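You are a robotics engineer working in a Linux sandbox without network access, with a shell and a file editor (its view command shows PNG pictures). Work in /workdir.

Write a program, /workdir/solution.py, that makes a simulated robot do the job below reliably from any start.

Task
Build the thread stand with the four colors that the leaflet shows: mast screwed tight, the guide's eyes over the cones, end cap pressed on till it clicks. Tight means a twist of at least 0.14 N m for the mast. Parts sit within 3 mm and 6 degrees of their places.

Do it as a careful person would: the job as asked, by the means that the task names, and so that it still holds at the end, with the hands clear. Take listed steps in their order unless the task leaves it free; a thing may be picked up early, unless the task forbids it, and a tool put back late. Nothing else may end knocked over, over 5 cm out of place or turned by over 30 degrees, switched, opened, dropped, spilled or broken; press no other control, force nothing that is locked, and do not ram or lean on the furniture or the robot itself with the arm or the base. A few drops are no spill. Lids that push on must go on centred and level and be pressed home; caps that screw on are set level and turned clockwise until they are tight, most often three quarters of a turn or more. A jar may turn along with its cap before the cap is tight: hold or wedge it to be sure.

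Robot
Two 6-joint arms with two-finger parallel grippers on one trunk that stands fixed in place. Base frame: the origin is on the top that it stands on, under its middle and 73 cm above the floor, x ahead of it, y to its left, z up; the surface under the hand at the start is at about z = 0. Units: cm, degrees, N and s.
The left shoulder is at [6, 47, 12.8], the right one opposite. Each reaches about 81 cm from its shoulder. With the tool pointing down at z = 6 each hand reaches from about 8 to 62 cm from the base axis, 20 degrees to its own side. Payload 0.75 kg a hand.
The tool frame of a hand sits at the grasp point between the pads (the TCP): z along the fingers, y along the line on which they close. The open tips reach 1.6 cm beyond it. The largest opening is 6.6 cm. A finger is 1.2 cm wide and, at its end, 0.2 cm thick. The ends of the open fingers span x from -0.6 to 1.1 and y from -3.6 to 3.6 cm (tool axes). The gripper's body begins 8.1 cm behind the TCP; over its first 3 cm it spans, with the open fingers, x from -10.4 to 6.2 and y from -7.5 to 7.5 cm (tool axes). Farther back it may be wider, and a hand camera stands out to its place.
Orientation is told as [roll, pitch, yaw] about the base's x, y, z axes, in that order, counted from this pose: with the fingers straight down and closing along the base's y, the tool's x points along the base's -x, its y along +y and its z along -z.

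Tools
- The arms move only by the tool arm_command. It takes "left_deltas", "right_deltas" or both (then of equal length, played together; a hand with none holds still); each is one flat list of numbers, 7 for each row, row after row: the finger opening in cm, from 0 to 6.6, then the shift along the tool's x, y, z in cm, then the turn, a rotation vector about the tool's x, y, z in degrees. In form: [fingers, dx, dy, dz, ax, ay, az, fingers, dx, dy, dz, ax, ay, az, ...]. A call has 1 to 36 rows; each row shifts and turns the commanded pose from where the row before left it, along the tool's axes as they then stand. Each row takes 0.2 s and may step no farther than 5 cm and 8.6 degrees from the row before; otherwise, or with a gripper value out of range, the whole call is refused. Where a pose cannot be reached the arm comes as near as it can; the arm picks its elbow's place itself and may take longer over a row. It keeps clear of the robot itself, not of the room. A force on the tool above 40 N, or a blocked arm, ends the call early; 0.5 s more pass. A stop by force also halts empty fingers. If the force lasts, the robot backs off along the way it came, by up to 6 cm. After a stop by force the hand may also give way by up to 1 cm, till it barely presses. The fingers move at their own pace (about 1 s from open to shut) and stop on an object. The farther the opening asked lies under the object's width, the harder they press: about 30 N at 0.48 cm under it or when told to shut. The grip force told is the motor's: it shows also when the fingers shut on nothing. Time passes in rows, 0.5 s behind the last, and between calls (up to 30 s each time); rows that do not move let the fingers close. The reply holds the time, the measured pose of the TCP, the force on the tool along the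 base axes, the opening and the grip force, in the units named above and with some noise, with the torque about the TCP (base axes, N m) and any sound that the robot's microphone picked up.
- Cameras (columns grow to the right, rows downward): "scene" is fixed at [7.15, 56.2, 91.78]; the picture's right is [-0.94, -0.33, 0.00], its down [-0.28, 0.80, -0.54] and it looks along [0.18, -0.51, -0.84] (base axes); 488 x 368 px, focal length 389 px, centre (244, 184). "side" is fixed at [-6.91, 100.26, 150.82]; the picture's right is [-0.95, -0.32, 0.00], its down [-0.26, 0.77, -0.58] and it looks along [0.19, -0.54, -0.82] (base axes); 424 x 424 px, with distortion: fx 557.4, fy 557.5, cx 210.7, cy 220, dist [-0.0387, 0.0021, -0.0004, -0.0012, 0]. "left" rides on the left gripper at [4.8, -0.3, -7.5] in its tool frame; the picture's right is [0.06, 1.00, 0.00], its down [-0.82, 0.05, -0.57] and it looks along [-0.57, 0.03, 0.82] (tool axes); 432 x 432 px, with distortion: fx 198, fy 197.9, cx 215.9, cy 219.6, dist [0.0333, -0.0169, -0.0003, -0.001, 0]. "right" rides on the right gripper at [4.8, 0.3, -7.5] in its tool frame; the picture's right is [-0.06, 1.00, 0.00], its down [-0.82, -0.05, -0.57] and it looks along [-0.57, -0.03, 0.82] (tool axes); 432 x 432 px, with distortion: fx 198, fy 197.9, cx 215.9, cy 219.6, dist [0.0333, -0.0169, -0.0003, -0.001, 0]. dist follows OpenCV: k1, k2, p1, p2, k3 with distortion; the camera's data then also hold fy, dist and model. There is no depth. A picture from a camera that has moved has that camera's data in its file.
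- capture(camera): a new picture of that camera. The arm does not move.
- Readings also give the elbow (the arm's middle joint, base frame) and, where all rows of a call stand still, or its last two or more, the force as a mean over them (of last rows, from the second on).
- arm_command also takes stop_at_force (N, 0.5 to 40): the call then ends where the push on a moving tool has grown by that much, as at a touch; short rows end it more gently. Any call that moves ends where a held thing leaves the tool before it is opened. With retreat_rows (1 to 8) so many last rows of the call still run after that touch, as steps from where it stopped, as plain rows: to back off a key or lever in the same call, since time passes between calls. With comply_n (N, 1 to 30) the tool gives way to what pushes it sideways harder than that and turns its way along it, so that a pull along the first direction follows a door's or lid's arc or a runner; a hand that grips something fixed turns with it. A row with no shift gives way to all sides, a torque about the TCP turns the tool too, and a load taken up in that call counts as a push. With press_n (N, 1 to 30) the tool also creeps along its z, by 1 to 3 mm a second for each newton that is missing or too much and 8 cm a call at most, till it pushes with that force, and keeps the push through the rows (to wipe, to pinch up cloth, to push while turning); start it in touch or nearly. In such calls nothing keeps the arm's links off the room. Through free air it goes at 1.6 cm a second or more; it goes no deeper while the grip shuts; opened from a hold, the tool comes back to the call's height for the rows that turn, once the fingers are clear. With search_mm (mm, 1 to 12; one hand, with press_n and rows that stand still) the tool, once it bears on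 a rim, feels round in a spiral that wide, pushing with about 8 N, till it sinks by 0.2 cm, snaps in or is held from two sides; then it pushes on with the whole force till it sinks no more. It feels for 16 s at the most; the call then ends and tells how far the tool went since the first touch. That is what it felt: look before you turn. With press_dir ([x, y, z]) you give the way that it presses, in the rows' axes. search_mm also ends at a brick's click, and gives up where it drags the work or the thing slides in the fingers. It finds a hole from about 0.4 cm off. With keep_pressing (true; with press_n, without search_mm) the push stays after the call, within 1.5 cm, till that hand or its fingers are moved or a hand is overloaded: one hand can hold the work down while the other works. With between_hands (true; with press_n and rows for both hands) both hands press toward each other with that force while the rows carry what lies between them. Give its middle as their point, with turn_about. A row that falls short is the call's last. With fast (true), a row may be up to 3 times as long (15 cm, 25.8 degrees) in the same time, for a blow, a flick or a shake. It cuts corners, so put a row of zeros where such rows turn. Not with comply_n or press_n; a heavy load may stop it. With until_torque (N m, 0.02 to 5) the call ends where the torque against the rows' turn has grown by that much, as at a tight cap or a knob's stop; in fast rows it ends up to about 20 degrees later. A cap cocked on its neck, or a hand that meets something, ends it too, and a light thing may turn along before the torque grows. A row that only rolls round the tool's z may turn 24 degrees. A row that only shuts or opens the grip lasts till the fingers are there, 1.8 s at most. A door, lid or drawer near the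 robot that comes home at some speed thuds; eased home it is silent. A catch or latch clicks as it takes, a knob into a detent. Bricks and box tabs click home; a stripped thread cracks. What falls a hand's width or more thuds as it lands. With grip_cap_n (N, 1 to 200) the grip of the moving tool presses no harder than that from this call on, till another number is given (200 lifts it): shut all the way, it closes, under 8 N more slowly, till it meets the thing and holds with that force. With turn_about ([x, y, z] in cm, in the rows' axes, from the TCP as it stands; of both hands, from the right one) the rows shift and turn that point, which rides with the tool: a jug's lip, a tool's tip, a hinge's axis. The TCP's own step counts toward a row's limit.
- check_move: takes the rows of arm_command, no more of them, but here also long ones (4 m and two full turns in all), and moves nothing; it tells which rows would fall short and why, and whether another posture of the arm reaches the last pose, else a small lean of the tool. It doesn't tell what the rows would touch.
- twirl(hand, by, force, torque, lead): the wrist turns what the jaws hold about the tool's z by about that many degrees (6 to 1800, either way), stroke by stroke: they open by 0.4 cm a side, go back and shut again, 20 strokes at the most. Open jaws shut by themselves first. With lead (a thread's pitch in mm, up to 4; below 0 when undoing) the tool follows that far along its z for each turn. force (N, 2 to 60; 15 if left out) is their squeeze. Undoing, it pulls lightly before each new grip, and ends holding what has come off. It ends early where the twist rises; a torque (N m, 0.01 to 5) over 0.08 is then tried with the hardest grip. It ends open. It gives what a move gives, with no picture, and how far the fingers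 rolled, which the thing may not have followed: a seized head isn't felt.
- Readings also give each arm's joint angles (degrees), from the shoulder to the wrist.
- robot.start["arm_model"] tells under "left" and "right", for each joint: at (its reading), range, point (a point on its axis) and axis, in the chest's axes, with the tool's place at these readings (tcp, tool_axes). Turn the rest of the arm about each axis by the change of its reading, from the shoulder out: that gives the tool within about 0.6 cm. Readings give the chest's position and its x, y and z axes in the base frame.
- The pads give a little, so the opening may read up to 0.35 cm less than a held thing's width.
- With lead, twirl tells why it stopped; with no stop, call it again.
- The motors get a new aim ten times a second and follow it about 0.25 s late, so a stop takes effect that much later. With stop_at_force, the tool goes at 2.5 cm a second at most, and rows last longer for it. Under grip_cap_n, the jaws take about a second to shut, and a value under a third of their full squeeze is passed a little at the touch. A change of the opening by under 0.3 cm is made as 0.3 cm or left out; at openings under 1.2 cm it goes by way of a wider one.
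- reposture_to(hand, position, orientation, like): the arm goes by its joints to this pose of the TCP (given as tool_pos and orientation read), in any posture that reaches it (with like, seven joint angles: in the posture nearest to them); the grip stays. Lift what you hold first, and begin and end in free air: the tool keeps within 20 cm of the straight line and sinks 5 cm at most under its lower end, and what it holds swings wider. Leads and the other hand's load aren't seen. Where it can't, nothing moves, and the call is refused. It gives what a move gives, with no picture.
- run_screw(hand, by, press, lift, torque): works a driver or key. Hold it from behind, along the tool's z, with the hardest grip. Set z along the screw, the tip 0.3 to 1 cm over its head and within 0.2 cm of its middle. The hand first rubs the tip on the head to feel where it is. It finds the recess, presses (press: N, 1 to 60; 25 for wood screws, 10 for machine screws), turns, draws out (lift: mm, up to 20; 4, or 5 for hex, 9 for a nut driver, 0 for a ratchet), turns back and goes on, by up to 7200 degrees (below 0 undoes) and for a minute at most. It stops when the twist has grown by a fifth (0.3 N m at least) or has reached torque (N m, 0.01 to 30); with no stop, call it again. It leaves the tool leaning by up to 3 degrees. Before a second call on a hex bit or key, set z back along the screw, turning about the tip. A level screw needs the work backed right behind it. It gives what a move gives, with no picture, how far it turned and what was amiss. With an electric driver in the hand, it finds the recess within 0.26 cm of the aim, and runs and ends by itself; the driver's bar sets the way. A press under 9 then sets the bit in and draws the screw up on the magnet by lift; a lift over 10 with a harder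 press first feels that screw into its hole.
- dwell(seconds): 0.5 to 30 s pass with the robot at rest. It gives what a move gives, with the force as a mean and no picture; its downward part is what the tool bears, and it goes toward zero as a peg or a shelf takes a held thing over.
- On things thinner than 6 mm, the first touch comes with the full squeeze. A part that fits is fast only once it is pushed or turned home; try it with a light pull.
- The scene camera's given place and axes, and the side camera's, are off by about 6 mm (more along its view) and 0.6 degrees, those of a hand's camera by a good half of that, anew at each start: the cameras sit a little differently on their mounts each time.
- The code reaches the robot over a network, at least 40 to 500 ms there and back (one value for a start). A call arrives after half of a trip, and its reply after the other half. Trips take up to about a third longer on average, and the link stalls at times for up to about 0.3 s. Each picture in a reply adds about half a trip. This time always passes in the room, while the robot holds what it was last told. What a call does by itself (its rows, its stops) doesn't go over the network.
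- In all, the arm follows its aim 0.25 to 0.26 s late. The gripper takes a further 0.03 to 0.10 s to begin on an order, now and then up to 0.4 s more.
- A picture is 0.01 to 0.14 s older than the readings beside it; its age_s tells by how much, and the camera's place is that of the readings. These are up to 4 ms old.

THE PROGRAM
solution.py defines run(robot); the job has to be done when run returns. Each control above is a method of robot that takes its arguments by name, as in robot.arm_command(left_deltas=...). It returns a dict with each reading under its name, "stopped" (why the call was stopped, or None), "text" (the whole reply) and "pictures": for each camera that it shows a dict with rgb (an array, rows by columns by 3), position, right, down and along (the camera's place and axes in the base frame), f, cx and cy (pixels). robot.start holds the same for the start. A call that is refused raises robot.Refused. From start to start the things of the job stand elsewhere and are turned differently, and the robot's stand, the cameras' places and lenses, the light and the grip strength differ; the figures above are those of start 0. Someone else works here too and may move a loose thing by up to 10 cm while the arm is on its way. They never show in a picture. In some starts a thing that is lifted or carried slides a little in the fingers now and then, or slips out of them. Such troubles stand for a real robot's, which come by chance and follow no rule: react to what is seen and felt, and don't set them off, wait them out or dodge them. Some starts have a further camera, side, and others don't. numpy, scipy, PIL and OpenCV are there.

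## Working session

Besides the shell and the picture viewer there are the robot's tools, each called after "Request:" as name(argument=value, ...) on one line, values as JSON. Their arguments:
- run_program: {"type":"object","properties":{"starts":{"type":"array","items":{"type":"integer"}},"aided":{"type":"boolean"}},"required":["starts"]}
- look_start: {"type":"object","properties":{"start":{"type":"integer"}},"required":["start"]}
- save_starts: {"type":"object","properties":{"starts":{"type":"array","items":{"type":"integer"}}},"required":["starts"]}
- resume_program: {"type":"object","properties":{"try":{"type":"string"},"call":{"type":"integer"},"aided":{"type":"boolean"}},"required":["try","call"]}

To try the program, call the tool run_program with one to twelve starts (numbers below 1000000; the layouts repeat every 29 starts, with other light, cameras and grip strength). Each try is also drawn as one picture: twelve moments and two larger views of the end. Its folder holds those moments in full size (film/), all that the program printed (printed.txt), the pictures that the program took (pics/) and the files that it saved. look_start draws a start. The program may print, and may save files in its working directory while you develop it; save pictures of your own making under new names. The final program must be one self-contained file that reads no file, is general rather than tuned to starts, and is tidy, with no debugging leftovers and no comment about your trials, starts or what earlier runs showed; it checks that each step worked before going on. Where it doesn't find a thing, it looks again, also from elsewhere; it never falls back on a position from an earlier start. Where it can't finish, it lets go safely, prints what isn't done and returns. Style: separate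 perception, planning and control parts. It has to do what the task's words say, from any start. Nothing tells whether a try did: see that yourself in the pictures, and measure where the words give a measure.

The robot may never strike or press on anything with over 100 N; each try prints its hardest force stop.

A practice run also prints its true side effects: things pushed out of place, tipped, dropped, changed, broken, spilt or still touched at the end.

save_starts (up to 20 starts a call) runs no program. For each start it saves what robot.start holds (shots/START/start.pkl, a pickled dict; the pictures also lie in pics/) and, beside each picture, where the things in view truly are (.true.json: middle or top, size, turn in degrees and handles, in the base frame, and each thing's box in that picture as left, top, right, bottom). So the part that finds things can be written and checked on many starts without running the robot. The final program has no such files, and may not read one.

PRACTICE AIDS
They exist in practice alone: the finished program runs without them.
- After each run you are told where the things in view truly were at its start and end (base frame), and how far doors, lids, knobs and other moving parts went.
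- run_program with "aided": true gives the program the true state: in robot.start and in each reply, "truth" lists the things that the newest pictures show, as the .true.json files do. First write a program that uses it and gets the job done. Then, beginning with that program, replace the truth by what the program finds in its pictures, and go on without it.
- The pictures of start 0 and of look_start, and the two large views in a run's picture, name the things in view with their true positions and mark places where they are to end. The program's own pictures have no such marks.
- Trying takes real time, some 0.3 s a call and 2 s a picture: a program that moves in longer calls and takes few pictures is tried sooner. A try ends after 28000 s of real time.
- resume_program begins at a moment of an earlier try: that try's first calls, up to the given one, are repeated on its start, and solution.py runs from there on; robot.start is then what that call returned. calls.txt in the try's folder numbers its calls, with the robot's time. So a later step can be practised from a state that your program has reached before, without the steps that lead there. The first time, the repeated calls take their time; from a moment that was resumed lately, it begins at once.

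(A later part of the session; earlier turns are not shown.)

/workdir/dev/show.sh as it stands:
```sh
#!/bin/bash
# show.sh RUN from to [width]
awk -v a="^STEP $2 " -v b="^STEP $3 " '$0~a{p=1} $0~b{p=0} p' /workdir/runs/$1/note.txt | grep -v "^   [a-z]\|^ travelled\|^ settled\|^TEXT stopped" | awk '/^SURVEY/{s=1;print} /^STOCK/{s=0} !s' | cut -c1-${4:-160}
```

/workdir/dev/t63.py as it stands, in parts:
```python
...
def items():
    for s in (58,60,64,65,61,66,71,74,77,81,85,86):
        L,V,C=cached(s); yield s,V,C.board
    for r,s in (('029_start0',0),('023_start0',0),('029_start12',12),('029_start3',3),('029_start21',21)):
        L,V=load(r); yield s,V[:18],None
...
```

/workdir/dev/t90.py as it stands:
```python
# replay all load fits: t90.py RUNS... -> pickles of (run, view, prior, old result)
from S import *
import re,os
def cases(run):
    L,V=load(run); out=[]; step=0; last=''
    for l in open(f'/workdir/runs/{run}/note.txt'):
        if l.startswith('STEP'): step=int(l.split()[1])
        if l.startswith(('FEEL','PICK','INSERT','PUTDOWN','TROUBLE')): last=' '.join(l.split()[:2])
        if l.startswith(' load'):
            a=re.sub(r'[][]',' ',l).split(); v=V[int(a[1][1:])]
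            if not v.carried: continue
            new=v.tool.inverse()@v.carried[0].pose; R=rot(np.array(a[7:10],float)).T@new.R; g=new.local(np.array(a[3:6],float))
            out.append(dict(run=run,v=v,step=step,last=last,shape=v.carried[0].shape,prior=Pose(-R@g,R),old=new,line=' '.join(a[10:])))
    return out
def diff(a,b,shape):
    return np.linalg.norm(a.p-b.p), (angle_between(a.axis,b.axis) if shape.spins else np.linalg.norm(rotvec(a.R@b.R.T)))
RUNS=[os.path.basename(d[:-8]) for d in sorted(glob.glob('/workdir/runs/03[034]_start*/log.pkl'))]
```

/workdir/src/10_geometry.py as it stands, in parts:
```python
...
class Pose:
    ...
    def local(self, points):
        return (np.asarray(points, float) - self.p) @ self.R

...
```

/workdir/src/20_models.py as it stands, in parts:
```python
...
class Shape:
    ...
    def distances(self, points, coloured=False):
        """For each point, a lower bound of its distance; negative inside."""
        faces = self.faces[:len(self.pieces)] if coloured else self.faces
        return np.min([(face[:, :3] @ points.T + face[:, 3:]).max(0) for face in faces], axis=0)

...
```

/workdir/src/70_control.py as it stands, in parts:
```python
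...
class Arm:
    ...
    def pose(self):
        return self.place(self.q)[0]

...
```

```bash
cd /workdir && dev/show.sh 040_start127 8 9 170 | grep -v "^  #" | head -150
```

```text
STEP 8 mast MB 267
PICK mast left lean 0 p[27.23 41.57  2.52] t0.1/-25 y179.8 q [ 14. -26. 117.  -0.  90.   4.]
 refit mast v70 1 p[27.21 41.64  2.52] t0.1/-49 y179.8 moved [-0.02  0.06  0.01] 0.92/147 
 load v71 slid [ 0.03  0.04 -0.02] turned [ 0.14 -0.17  0.  ] 0.98/60 WIDE  g2.48
INSERT left q [ 70.  26.  51.  -1. 104. -11.]
 blind v72 g2.48
 load v73 slid [-0.01 -0.05 -0.02] turned [0.1  0.15 0.  ] 0.97/56 WIDE  g2.48
 refit base v73 1 p[26.17  1.45  0.86] t0.2/-171 y71.9 moved [ 0.01 -0.02  0.  ] 0.98/108 
FEEL False off [ 0.09 -0.23] h [0.96 0.85 0.66 0.5  0.13 0.13 0.12 0.13 0.13 0.12 0.11 0.13 0.13 0.1 ] side [0.31 0.15 0.08 0.13 0.24 0.22 0.1  0.1  0.15 0.07 0.14 0.31 0
 blind v74 g2.48
 load v75 slid [0.18 0.03 5.29] turned [-0.29 -2.61 -0.05] 0.97/58 WIDE  g2.48
 refit base v75 1 p[26.18  1.45  0.86] t0.2/-172 y71.9 moved [ 0.01  0.01 -0.  ] 0.97/113 
INSERT left q [  70.   24.   44.   -1.  108. -162.]
 load v76 slid [ 0.  0. -0.] turned [0. 0. 0.] 0.42/64 WIDE LOST g2.48
 load v77 slid [ 0.  0. -0.] turned [0. 0. 0.] 0.32/50 WIDE LOST g2.48
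 refit base v77 1 p[26.19  1.53  0.85] t0.2/-173 y71.7 moved [ 0.01  0.07 -0.  ] 0.98/109 
PUTDOWN left p[16.03  1.94 24.84] t176.5/-3 y0.0
 load v78 slid [ 0.  0. -0.] turned [0. 0. 0.] 0.33/53 WIDE LOST g2.48
 refit mast v79 1 p[16.85  2.01  0.  ] t0.0/171 y9.5 moved [0.48 0.21 0.  ] 0.87/130 
PICK mast left lean 0 p[16.85  2.01  0.  ] t0.0/171 y9.5 q [76. 21. 67.  0. 92.  7.]
 refit mast v80 1 p[16.85  2.01  0.  ] t0.0/-53 y9.5 moved [-0.   -0.01  0.  ] 0.73/104 0.73/104 
 load v81 slid [ 0.09 -0.01 -0.01] turned [-0.15 -0.64 -0.  ] 0.94/49 WIDE  g2.48
INSERT left q [ 69.  26.  51.   0. 104.   2.]
 blind v82 g2.48
 load v83 slid [-0.01 -0.03 -0.02] turned [0.16 0.09 0.  ] 0.86/50 WIDE  g2.48
 refit base v83 1 p[26.17  1.43  0.86] t0.2/-173 y71.9 moved [-0.01 -0.1   0.  ] 0.96/104 
FEEL False off [-0.02  0.03] h [0.86 0.63 0.53 0.37 0.26 0.07 0.06 0.08 0.07] side [0.33 0.17 0.1  0.09 0.33 0.04 0.17 0.04 0.03] Fz 7.1
 blind v84 g2.48
 load v85 slid [ 0.03 -0.26  5.45] turned [-0.35 -3.17 -0.01] 0.84/49 WIDE  g2.48
 refit base v85 1 p[26.18  1.43  0.86] t0.2/-174 y71.9 moved [0.01 0.   0.  ] 0.96/109 
AIMED [ 0.   -0.04  0.  ]
INSERT left q [ 69.  23.  45.   2. 107. 150.]
 blind v86 g2.48
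 load v87 slid [-0. -0. -0.] turned [0. 0. 0.] 0.43/59 WIDE LOST g2.48
 refit base v87 1 p[26.2   1.48  0.86] t0.2/-174 y71.7 moved [0.02 0.05 0.  ] 0.95/84 
FEEL True off [-0.14  0.39] h [ 0.99  0.82  0.28  0.2   0.15  0.1   0.1   0.07 -0.32 -0.54] side [0.2  0.02 0.32 0.16 0.04 0.08 0.07 0.1  0.41 0.23] Fz -6.6
 blind v88 g2.48
 blind v89 g2.48
LOWER True [-1.25  1.44  0.37] F [  5.1 -12.2   6.6]
THREAD [   2.19   -8.43 -109.55] [ 0.98 -0.46  0.23] [-0.06  0.06  0.01]
 refit mast v90 1 p[22.43  2.33  4.25] t1.1/-3 y158.8 moved [-0.2  -0.32  0.06] 0.67/80 0.67/80 
 refit base v90 1 p[26.21  1.44  0.86] t0.2/-174 y71.8 moved [ 0.01 -0.04  0.  ] 0.97/101 
SEATED mast p[-0.33  0.11  0.06] t1.3/-73 y87.0
SCREW
 refit base v91 1 p[26.19  1.43  0.86] t0.2/-174 y71.9 moved [-0.02 -0.   -0.  ] 0.97/114 
 refit mast v91 1 p[22.3   2.16  3.81] t4.4/45 y158.8 moved [-0.1  -0.16 -0.44] 0.49/68 0.76/112 
TROUBLE the fingers did not close on the mast as they should ['outer', 'persist', 'do', 'outer', 'screw']
SURVEY 0
STOCK 15 board [34.67  1.87 -0.16] 
TROUBLE there is no mast that can be brought to its seat ['outer', 'persist', 'do', 'fit', 'grasp']
SURVEY 1
STOCK 15 board [34.67  1.87 -0.15] 
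TROUBLE there is no mast that can be brought to its seat ['outer', 'persist', 'do', 'fit', 'grasp']
SURVEY 2
STOCK 15 board [34.67  1.88 -0.15] 
TROUBLE there is no mast that can be brought to its seat ['outer', 'persist', 'do', 'fit', 'grasp']
SURVEY 3
STOCK 15 board [34.68  1.88 -0.15] 
TROUBLE there is no mast that can be brought to its seat ['outer', 'persist', 'do', 'fit', 'grasp']
SURVEY 4
STOCK 15 board [34.68  1.88 -0.15] 
TROUBLE there is no mast that can be brought to its seat ['outer', 'persist', 'do', 'fit', 'grasp']
TROUBLE gave up on the mast ['<module>', 'run', 'run', 'outer', 'persist']
CALLS 477 MB 267 cpu 69.34
```

```bash
cd /workdir && python3 t61.py 040_start127:75,85,86; cat t61.py; cat t91.py
```

```text
python3.13: can't open file '/workdir/t61.py': [Errno 2] No such file or directory
cat: t61.py: No such file or directory
cat: t91.py: No such file or directory
```

```bash
cd /workdir && ls . dev | head -120; cat dev/t61.py; cat dev/t91.py
```

```text
.:
dev
note.txt
pics
runs
shots
solution.py
src
src_old
src_old_023
src_old_029
src_old_030
src_old_033
src_old_034
src_old_035
src_old_038
src_old_039
start0
v

dev:
J.py
P.py
S.py
board.py
build.py
cachecal.py
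cell0.py
dbg.py
dbg2.py
dry.py
e1.py
e2.py
e3.py
e4.py
e5.py
e6.py
e7.py
e8.py
ecommon.py
exp1.py
exp2.py
exp3.py
exp_joint.py
fake.py
gaps.py
geo.py
grid.py
gridfit.py
kin.py
leaf0.py
mont.py
n.sh
plot.py
poses.pkl
probe_lib.py
rec.py
rec_old.py
shapefit.py
show.sh
showcaps.py
sum.sh
t1.py
t10.py
t100.py
t101.py
t102.py
t103.py
t104.py
t11.py
t12.py
t13.py
t14.py
t15.py
t16.py
t17.py
t18.py
t19.py
t2.py
t20.py
t21.py
t22.py
t23.py
t24.py
t25.py
t26.py
t27.py
t28.py
t29.py
t3.py
t30.py
t31.py
t32.py
t33.py
t4.py
t40.py
t41.py
t42.py
t43.py
t44.py
t45.py
t46.py
t47.py
t48.py
t49.py
t5.py
t50.py
t51.py
t52.py
t53.py
t54.py
t55.py
t6.py
t60.py
t61.py
t62.py
t63.py
t64.py
t65.py
t66.py
from S import *
def marked(v,parts,sc=1.15,gain=1.3):
    im=bgr(v,sc,gain); carried=v.carried
    for p in parts+carried:
        if p.shape in (LEAFLET,PEG_BLOCK) or np.linalg.norm(p.middle-v.pose.p)>30: continue
        others=[q for q in parts if q is not p]; v.carried=[] if p in carried else carried
        if p.shape in CONES.values() and p.seat or p.shape is HOLDER and p.seat: continue
        for P,nr,ins,ex in outlines(v,p.shape,p.pose,blockers(v,others,None if p.shape is BASE else p.pose(p.shape.pieces[0].mean(0))),[]):
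            uv=v.project(P); off,q=find_edges(v,uv,nr,ins,2); ok=(abs(off)<1)&(q>.3)
            for m,col in ((ok,(0,255,0)),(~ok&(q>.3),(0,0,255)),(q<=.3,(255,0,255))):
                for u in uv[m]: cv2.circle(im,tuple(np.round((u+.5)*sc-.5).astype(int)),1,col,-1)
    v.carried=carried
    return im
if __name__=='__main__':
  ims=[]
  for a in sys.argv[1:]:
    run,idx=a.split(':'); L,V=load(run)
    for i in map(int,idx.split(',')):
        v=V[i]; im=marked(v,v.parts); cv2.putText(im,str(i),(5,20),0,.7,(0,255,255),2); ims.append(im)
  while len(ims)%3: ims.append(ims[0]*0)
  cv2.imwrite('/workdir/v/m.png',np.vstack([np.hstack(ims[i:i+3]) for i in range(0,len(ims),3)]))
from t90 import *
import multiprocessing as mp
import S
LAST=[]
_fp=S.fit_pose
def fp(*a,**k):
    f=_fp(*a,**k); LAST.append(f); return f
S.fit_pose=fp
def work(run):
    out=[]
    for x in cases(run):
        if len(sys.argv)>1 and x['shape'].name.split()[-1] not in sys.argv[1:]: continue
        v=x['v']; v.carried=[]; part=Part(x['shape'],x['prior']); LAST.clear(); ok=S.fit_load(v,part,v.parts)
        k=5 if x['shape'] is MAST else 1; n=best_fit(LAST[:k]); w=max(LAST[k:],key=lambda f:f.support) if LAST[k:] else None
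        d=diff(part.pose,x['old'],x['shape']); m=diff(part.pose,x['prior'],x['shape']); v.cache={}
        out.append((run,v.index,x['shape'].name,x['last'],x['line'],ok,d,m,(n.share,n.count,n.support),w and (w.share,w.count,w.support),(part.pose.p,part.pose.R),(x['prior'].p,x['prior'].R),(x['old'].p,x['old'].R)))
    return out
if __name__=='__main__':
    with mp.Pool(2) as P: R=sum(P.map(work,RUNS,1),[])
    pickle.dump(R,open('/workdir/v/loads.pkl','wb'))
    for r in R:
        if r[6][0]>0.35 or r[6][1]>3 or not r[5]: print(r[0][1:].replace('_start','/'),r[1],r[2].split()[-1],r[3][:9],'old',r[4][:17],'| d %.2f %.1f'%r[6],'mv %.2f %.1f'%r[7],'N %.2f/%d/%.0f'%r[8],'W %.2f/%d/%.0f'%r[9] if r[9] else '','' if r[5] else 'LOST')
    print(len(R),'wide',sum(r[9] is not None for r in R))
```

```bash
cd /workdir/dev && python3 t61.py 040_start127:73,75,76,85,88,90; cat t90.py; cat rec.py
```

```text
# replay all load fits: t90.py RUNS... -> pickles of (run, view, prior, old result)
from S import *
import re,os
def cases(run):
    L,V=load(run); out=[]; step=0; last=''
    for l in open(f'/workdir/runs/{run}/note.txt'):
        if l.startswith('STEP'): step=int(l.split()[1])
        if l.startswith(('FEEL','PICK','INSERT','PUTDOWN','TROUBLE')): last=' '.join(l.split()[:2])
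        if l.startswith(' load'):
            a=re.sub(r'[][]',' ',l).split(); v=V[int(a[1][1:])]
            if not v.carried: continue
            new=v.tool.inverse()@v.carried[0].pose; R=rot(np.array(a[7:10],float)).T@new.R; g=new.local(np.array(a[3:6],float))
            out.append(dict(run=run,v=v,step=step,last=last,shape=v.carried[0].shape,prior=Pose(-R@g,R),old=new,line=' '.join(a[10:])))
    return out
def diff(a,b,shape):
    return np.linalg.norm(a.p-b.p), (angle_between(a.axis,b.axis) if shape.spins else np.linalg.norm(rotvec(a.R@b.R.T)))
RUNS=[os.path.basename(d[:-8]) for d in sorted(glob.glob('/workdir/runs/03[034]_start*/log.pkl'))]
import resource, pickle, time, traceback, json
np.set_printoptions(suppress=True, linewidth=200)
REC = {'views': [], 'calls': [], 'marks': {}, 'fits': []}
RESUME = None
NOTE = open('note.txt', 'a')
def note(*a): print(*[np.round(x, 2) if isinstance(x, (np.ndarray, float, np.floating)) else x for x in a], file=NOTE, flush=True)
def pp(p): return 'p%s t%.1f/%.0f y%.1f' % (np.round(p.p, 2), p.tilt, heading(p.axis), p.yaw)
def pr(p): return None if p is None else (p.p, p.R)
SHAPES = {s.name: s for s in INVENTORY}
def pstate(parts): return [(p.shape.name, pr(p.pose), pr(p.seat)) for p in parts]
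def unstate(l):
    out = []
    for n, p, s in l: out.append(Part(SHAPES[n], Pose(*p))); out[-1].seat = s and Pose(*s)
    return out
def _slim(v):
    d = dict(v.__dict__); d.pop('cache'); d.pop('pixels')
    for k in ('read', 'pose', 'tool', 'read_tool'): d[k] = pr(d[k])
    d['carried'] = pstate(v.carried); return d
def wrap_method(owner, name, before=None, after=None):
    inner = getattr(owner, name)
    def outer(*a, **k):
        state = before(*a, **k) if before else None
        r = inner(*a, **k)
        if after: after(state, r, *a, **k)
        return r
    setattr(owner, name, outer)
def _pic(_, v, self, arm):
    v.index = len(REC['views']); v.call = self.robot.n; REC['views'].append(v); cv2.imwrite('v%d.png' % v.index, v.pixels)
    if v.index > 70 or v.index > 18 and REC.get('step') is not None:
        for i, old in enumerate(REC['views'][:-20] if REC.get('step') is None else REC['views'][:-2]):
            if not isinstance(old, dict): REC['views'][i] = _slim(old)
wrap_method(Hands, 'picture', after=_pic)
def _look(_, v, self, arm): v.parts = pstate(self.room.parts); v.board = pr(self.room.board)
wrap_method(Worker, 'look', after=_look)
LAST = []
_fit_pose = fit_pose
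def fit_pose(*a, **k):
    f = _fit_pose(*a, **k); LAST.append(f); return f
def _refit0(self, part, views): LAST.clear(); return part.pose
def _refit1(old, r, self, part, views):
    note(' refit', part.shape.name, 'v%d' % views[0].index, len(views), pp(part.pose), 'moved', part.pose.p - old.p, ' '.join('%.2f/%d' % (f.share, f.count) for f in LAST[:1] + ([best_fit(LAST[1:])] if LAST[1:] else [])), '' if r else 'FAILED')
    REC['fits'].append((part.shape.name, [v.index for v in views], pr(old), pr(part.pose)))
wrap_method(Room, 'refit', _refit0, _refit1)
_fit_load = fit_load
def fit_load(view, load, others):
    old = load.pose; LAST.clear(); ok = _fit_load(view, load, others)
    if not LAST: note(' blind', 'v%d' % view.index, 'g%.2f' % view.opening); return ok
    f = best_fit(LAST); turn = rotvec(load.pose.R @ old.R.T); g = old.local([0, 0, 0])
    note(' load', 'v%d' % view.index, 'slid', load.pose(g), 'turned', turn, '%.2f/%d' % (f.share, f.count), 'WIDE' if len(LAST) > 5 else '', '' if ok else 'LOST', 'g%.2f' % view.opening); return ok
wrap_method(Worker, 'pick', lambda self, part, arm, hold, tool, lift: note('PICK', part.shape.name, arm.hand, 'lean %.0f' % hold.lean, pp(part.pose), 'q', arm.solve(tool).round(0)))
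wrap_method(Worker, 'put_down', lambda self, arm, tool: note('PUTDOWN', arm.hand, pp(tool)))
wrap_method(Worker, 'inspect', after=lambda _, r, self, part: note('INSPECTED', pp(part.pose)))
wrap_method(Worker, 'survey', lambda self, turn, step=None: note('SURVEY', turn))
wrap_method(Worker, 'settle', lambda self, *a: self.hands.robot.n, lambda n, r, self, arm, pose, tol: note(' settled', self.hands.robot.n - n, arm.pose.p - pose.p))
wrap_method(Worker, 'travel', after=lambda _, r, self, arm, pose: note(' travelled', arm.hand, arm.pose.p - pose.p))
wrap_method(Room, 'take_stock', after=lambda _, r, self, *a: note('STOCK', len(self.parts), 'board', self.calibration.x[-3:], *['\n   %s %s' % (p.shape.name, pp(p.pose)) for p in self.parts]))
wrap_method(Calibration, 'solve', after=lambda _, r, *a: note('CALIB', r))
wrap_method(Assembler, 'insert', lambda self, arm, step, tool: (mark(self, 'insert%d' % REC['step']), note('INSERT', arm.hand, 'q', arm.solve(tool).round(0))))
TRACE = []
def _nudge(*a): TRACE.append(a[-3].pose(a[-1]))
wrap_method(Hands, 'nudge', _nudge)
def _feel(_, r, self, arm, foot, top, up, play):
    T = np.array(TRACE + [arm.pose(foot)]) - top(foot); h = T @ up
    note('FEEL', r[0], 'off', r[1][:2], 'h', h, 'side', np.linalg.norm(T - h[:, None] * up, axis=1), 'Fz', arm.force[2])
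wrap_method(Assembler, 'feel', lambda *a: TRACE.clear(), _feel)
wrap_method(Search, 'likeliest', after=lambda _, r, self: r.any() and note('AIMED', r))
wrap_method(Assembler, 'lower', after=lambda _, r, self, arm, seat: note('LOWER', r, seat.local(arm.pose(arm.load.pose.p)), 'F', arm.force))
wrap_method(Assembler, 'press_cap', lambda self: (mark(self, 'press'), note('DOME')), lambda _, r, self: note('PRESS True'))
wrap_method(Assembler, 'start_thread', lambda self, arm: arm.pose, lambda q, r, self, arm: note('THREAD', rotvec(arm.pose.R @ q.R.T), arm.pose.p - q.p, arm.torque))
wrap_method(Assembler, 'screw', lambda self: (mark(self, 'screw'), note('SCREW')))
wrap_method(Assembler, 'tighten', after=lambda _, r, self, arm, path: note('TIGHTEN', r, arm.hand, arm.torque, 'lean', angle_between(arm.pose.axis, -UP)))
wrap_method(Assembler, 'align_guide', lambda self: (mark(self, 'align'), note('ALIGN')), lambda _, r, self: note('ALIGNED', pp(self.room.one(GUIDE).seat)))
def _seated(_, r, self, step):
    if r: note('SEATED', step.shape.name, *[pp(step.seat.inverse() @ p.seat) for p in self.room.all(step.shape) if p.seat and step.accepts(self.room.one(BASE).pose, p.pose)])
wrap_method(Assembler, 'seated', after=_seated)
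def _trouble(self, text): Exception.__init__(self, text); note('TROUBLE', text, [f.name for f in traceback.extract_stack()[-6:-1]])
Trouble.__init__ = _trouble
def _persist(self, step, troubles): REC['step'] = step.index; mark(self, 'step%d' % step.index); note('STEP', step.index, step.shape.name, 'MB', resource.getrusage(resource.RUSAGE_SELF).ru_maxrss // 1024)
wrap_method(Assembler, 'persist', _persist)
_steps = assembly_steps
def assembly_steps(colours):
    steps = _steps(colours)
    for i, s in enumerate(steps): s.index = i
    return steps[RESUME[2]['step'] if RESUME else 0:]
def mark(c, name):
    cal = c.hands.calibration
    REC['marks'].setdefault(name, pickle.loads(pickle.dumps((c.hands.robot.n, dict(step=REC['step'], cal=(cal.x, cal.mean, cal.info), parts=pstate(c.room.parts), gains=c.hands.gains,
        arms=[(a.way, a.aim, None, a.grip, a.width, a.load and pstate([a.load])) for a in c.arms])))))
_read = Assembler.read_leaflet
def read_leaflet(c):
    if not RESUME: return _read(c)
    s = RESUME[2]; cal = c.hands.calibration; cal.x, cal.mean, cal.info = s['cal']; c.hands.gains = s['gains']; c.room.parts = unstate(s['parts']); c.hands.robot.n = RESUME[0]
    c.hands.note(c.hands.robot.dwell(seconds=.5))
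    for a, (a.way, a.aim, a.play, a.grip, a.width, l) in zip(c.arms, s['arms']): a.load = l and unstate(l)[0]
    if s.get('recover'):
        for a in c.arms:
            a.way = np.zeros(6); a.resume()
            if a.load: a.aim = a.read_q.copy()
        REC['step'] = s['step']; c.recover(); c.survey(0, assembly_steps(['blue', 'white', 'black', 'beige'])[0])
    for m in c.room.all(MAST): m.screwed = s['step'] >= 9
    return ['blue', 'white', 'black', 'beige']
Assembler.read_leaflet = read_leaflet
class Logged:
    def __init__(s, robot): s.r = robot; s.start = robot.start; s.Refused = robot.Refused; s.n = 0
    def __getattr__(s, name):
        def call(**k):
            try: r = getattr(s.r, name)(**k)
            except s.Refused as e: note('REFUSED', e); raise
            s.n += 1
            if name != 'capture':
                hs = [h for h in ('left', 'right') if h + '_deltas' in k]
                note('  #%d %.1fs' % (s.n, r['clock']), {a: b for a, b in k.items() if not a.endswith('_deltas')} or '', *[
                    '%s n%d %s %s F%s T%s g%.2f/%.0f' % (h[0], len(k.get(h + '_deltas', ())) // 7, r[h + '_tool_pos'], r[h + '_orientation'], r[h + '_contact_force'], r[h + '_torque'], r[h + '_opening'], r[h + '_gripper_force']) for h in hs], r['stopped'] or '')
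                extra = [l for l in r['text'].split('\n') if 'out of reach' in l or not l.startswith(('left', 'right', 'clock', 'chest', 'stops so far'))]
                if extra: note('TEXT', ' | '.join(extra)[:300])
                REC['calls'].append((s.n, k, {a: b for a, b in r.items() if a != 'pictures'}))
            elif r.get('truth'):
                REC['calls'].append((s.n, k, {'truth': r['truth']}))
            return r
        return call
_run = run
def run(robot):
    robot = Logged(robot)
    try: _run(robot)
    except Exception: print(traceback.format_exc()[-600:]); note('CRASH', traceback.format_exc())
    note('CALLS', robot.n, 'MB', resource.getrusage(resource.RUSAGE_SELF).ru_maxrss // 1024, 'cpu', time.process_time())
    pickle.dump(dict(REC, start={k: v for k, v in robot.start.items() if k != 'pictures'}, views=[v if isinstance(v, dict) else _slim(v) for v in REC['views']]), open('log.pkl', 'wb'))
```

View /workdir/v/m.png

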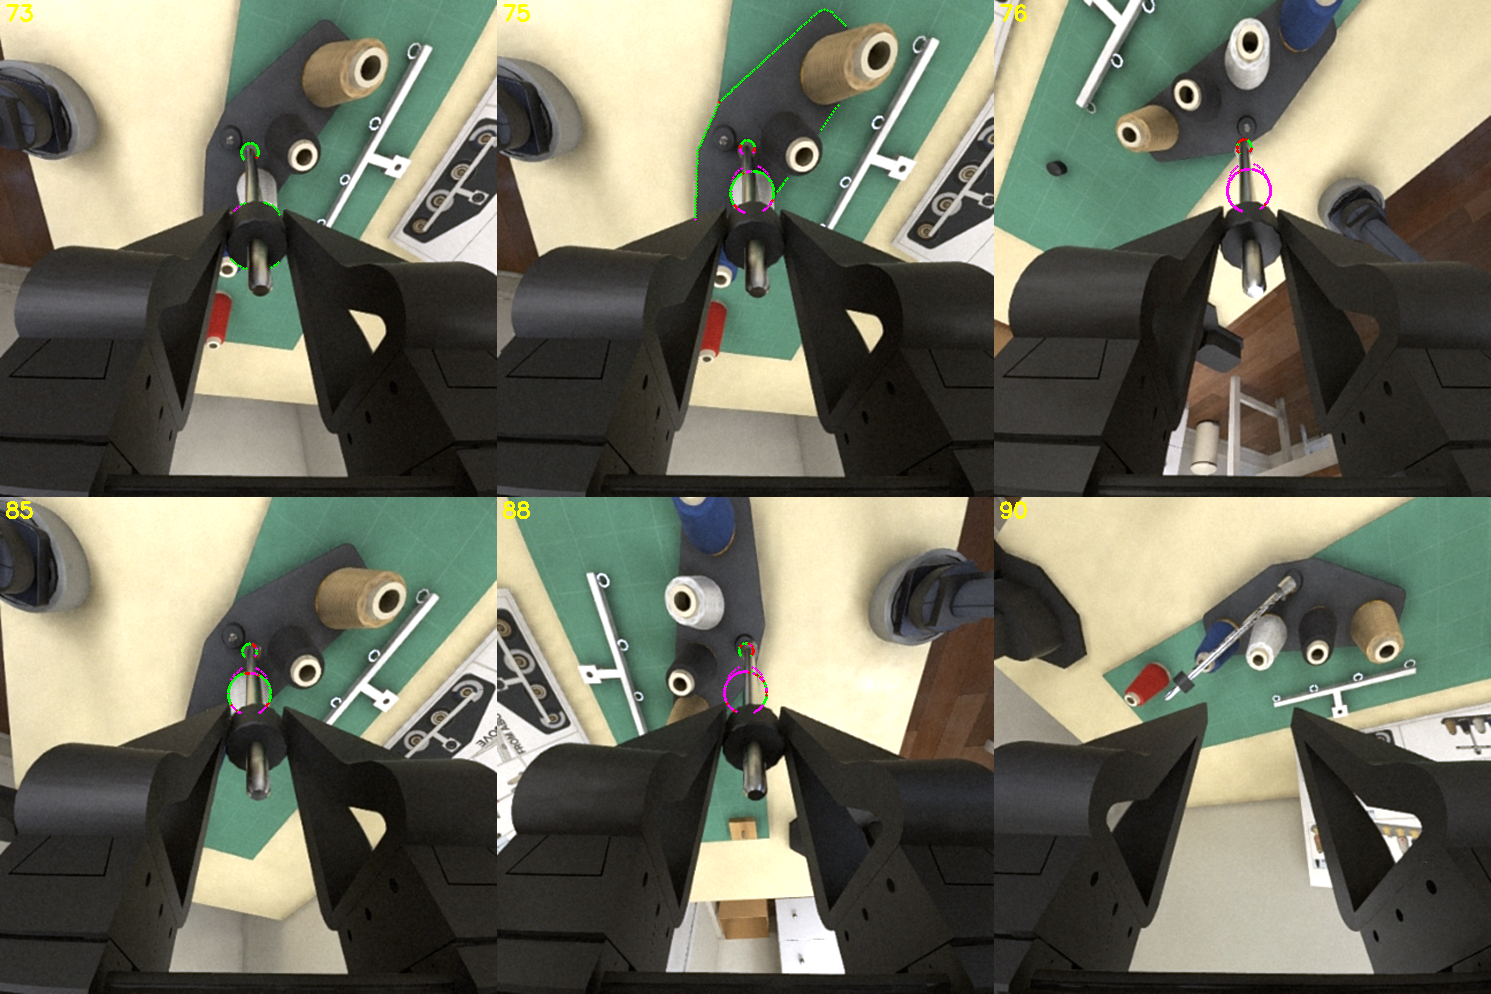

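```bash
cd /workdir/dev && cat > t105.py <<'EOF'
from t90 import *
import collections
RUNS=[os.path.basename(d[:-8]) for d in sorted(glob.glob('/workdir/runs/03[3-9]_start*/log.pkl')+glob.glob('/workdir/runs/040_start*/log.pkl'))]
PAD=np.array([(x,0,z) for x in (-0.6,0,0.6) for z in np.arange(-1.6,1.7,0.4)])
def slack(shape,pose,opening):
    return sum(shape.distances(pose.local(PAD+[0,s*opening/2,0])).min() for s in (-1,1))
R=collections.defaultdict(list)
for run in RUNS:
    try: C=cases(run)
    except Exception as e: print(run,e); continue
    for x in C:
        R[x['shape'].name.split()[-1]].append((slack(x['shape'],x['old'],x['v'].opening),run,x['v'].index,x['line']))
for k,l in R.items():
    a=np.array([x[0] for x in l]); print(k,len(a),np.percentile(a,[0,1,10,50,90,99,100]).round(2))
    for x in sorted(l)[-6:]+sorted(l)[:3]: print('    %.2f'%x[0],*x[1:])
EOF
python3 t105.py; cd ..; grep -h "^LOWER" runs/03[3-9]_start*/note.txt runs/040*/note.txt | sed 's/[][]/ /g' | awk '{d=sqrt($3*$3+$4*$4); print d, $0}' | sort -n | tail -12
```

```text
holder 949 [-0.4  -0.37 -0.34 -0.24 -0.15 -0.12  2.5 ]
    -0.11 040_start125 39 0.93/116 g3.81
    -0.11 035_start15 37 0.97/117 g3.76
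    -0.11 040_start125 38 0.92/115 g3.81
    -0.11 033_start25 39 0.92/103 g3.81
    -0.10 033_start25 38 0.88/107 g3.81
    2.50 039_start119 55 0.98/149 WIDE g3.38
    -0.40 040_start123 35 0.75/85 WIDE g3.57
    -0.39 038_start101 40 0.75/93 g3.57
    -0.39 039_start117 34 0.72/78 WIDE g3.60
cone 1032 [-0.44 -0.41 -0.36 -0.26 -0.13 -0.08 -0.02]
    -0.06 033_start24 58 0.83/109 g4.54
    -0.05 035_start12 64 0.81/100 g4.58
    -0.05 035_start12 66 0.76/96 g4.58
    -0.05 033_start24 59 0.82/108 g4.54
    -0.04 035_start12 63 0.82/102 g4.58
    -0.02 035_start12 62 0.82/103 g4.58
    -0.44 040_start119 77 0.59/95 WIDE g4.19
    -0.42 039_start113 44 0.92/135 g4.22
    -0.42 039_start119 92 0.54/87 WIDE g4.21
mast 310 [-1.65 -1.55 -0.09 -0.01  0.01  1.68  2.07]
    1.68 040_start127 76 0.42/64 WIDE LOST g2.48
    1.68 040_start127 78 0.33/53 WIDE LOST g2.48
    1.68 040_start127 77 0.32/50 WIDE LOST g2.48
    1.68 040_start127 75 0.97/58 WIDE g2.48
    2.07 040_start127 87 0.43/59 WIDE LOST g2.48
    2.07 040_start127 85 0.84/49 WIDE g2.48
    -1.65 034_start11 125 0.95/39 g0.70
    -1.64 034_start11 101 0.82/36 g0.68
    -1.60 034_start11 102 0.82/14 WIDE g0.70
guide 392 [-1.37 -1.26 -0.14 -0.12 -0.1  -0.08  0.82]
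    -0.09 038_start111 106 0.96/102 g1.12
    -0.08 038_start111 93 0.95/210 g1.12
    -0.08 038_start111 97 0.95/100 g1.12
    -0.08 038_start111 94 0.99/224 g1.12
    -0.08 038_start111 107 0.99/81 g1.12
    0.82 033_start25 72 0.81/236 WIDE g1.11
    -1.37 034_start23 98 0.80/75 g1.08
    -1.37 034_start23 97 0.78/77 g1.08
    -1.34 034_start23 107 0.60/77 WIDE LOST g1.08
cap 291 [-0.26 -0.25 -0.17 -0.13 -0.09  0.26  0.26]
    -0.07 039_start115 185 0.97/37 g2.10
    -0.04 040_start119 138 0.91/30 g2.08
    0.26 038_start103 108 0.25/7 WIDE LOST g2.05
    0.26 038_start103 106 0.29/10 WIDE LOST g2.05
    0.26 038_start103 105 0.14/4 WIDE LOST g2.05
    0.26 038_start103 107 0.29/8 WIDE LOST g2.05
    -0.26 033_start1 103 0.97/33 g1.96
    -0.25 033_start1 104 0.97/33 g1.96
    -0.25 034_start19 134 0.97/31 g1.95
0.600083 LOWER True  -0.6  -0.01  0.12  F    2.5 -10.4   5.9 
0.609262 LOWER True  -0.56  0.24  0.01  F    6.6 -12.1   6.1 
0.664831 LOWER True  -0.24 -0.62  0.03  F    6.4 -11.6   6.  
0.666033 LOWER True  0.44 0.5  0.13  F   4.5 14.3  3.  
0.751532 LOWER True   0.68 -0.32  0.03  F    5.6 -16.3   4.5 
0.763217 LOWER True  -0.07  0.76  0.08  F    4.5 -10.3   4.5 
0.863713 LOWER True  0.64 0.58 0.22  F    5.3 -15.6   8.4 
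0.921141 LOWER True  -0.49  0.78  0.22  F   2.  -4.8  5.7 
1.07912 LOWER True   0.91 -0.58 -0.09  F    4.8 -13.2   4.7 
1.6105 LOWER False  -0.04 -1.61  4.78  F  -1.7  0.2  3.5 
1.90686 LOWER True  -1.25  1.44  0.37  F    5.1 -12.2   6.6 
2.18515 LOWER False  -2.18 -0.15  0.29  F   0.3 -1.2  3.2 
```

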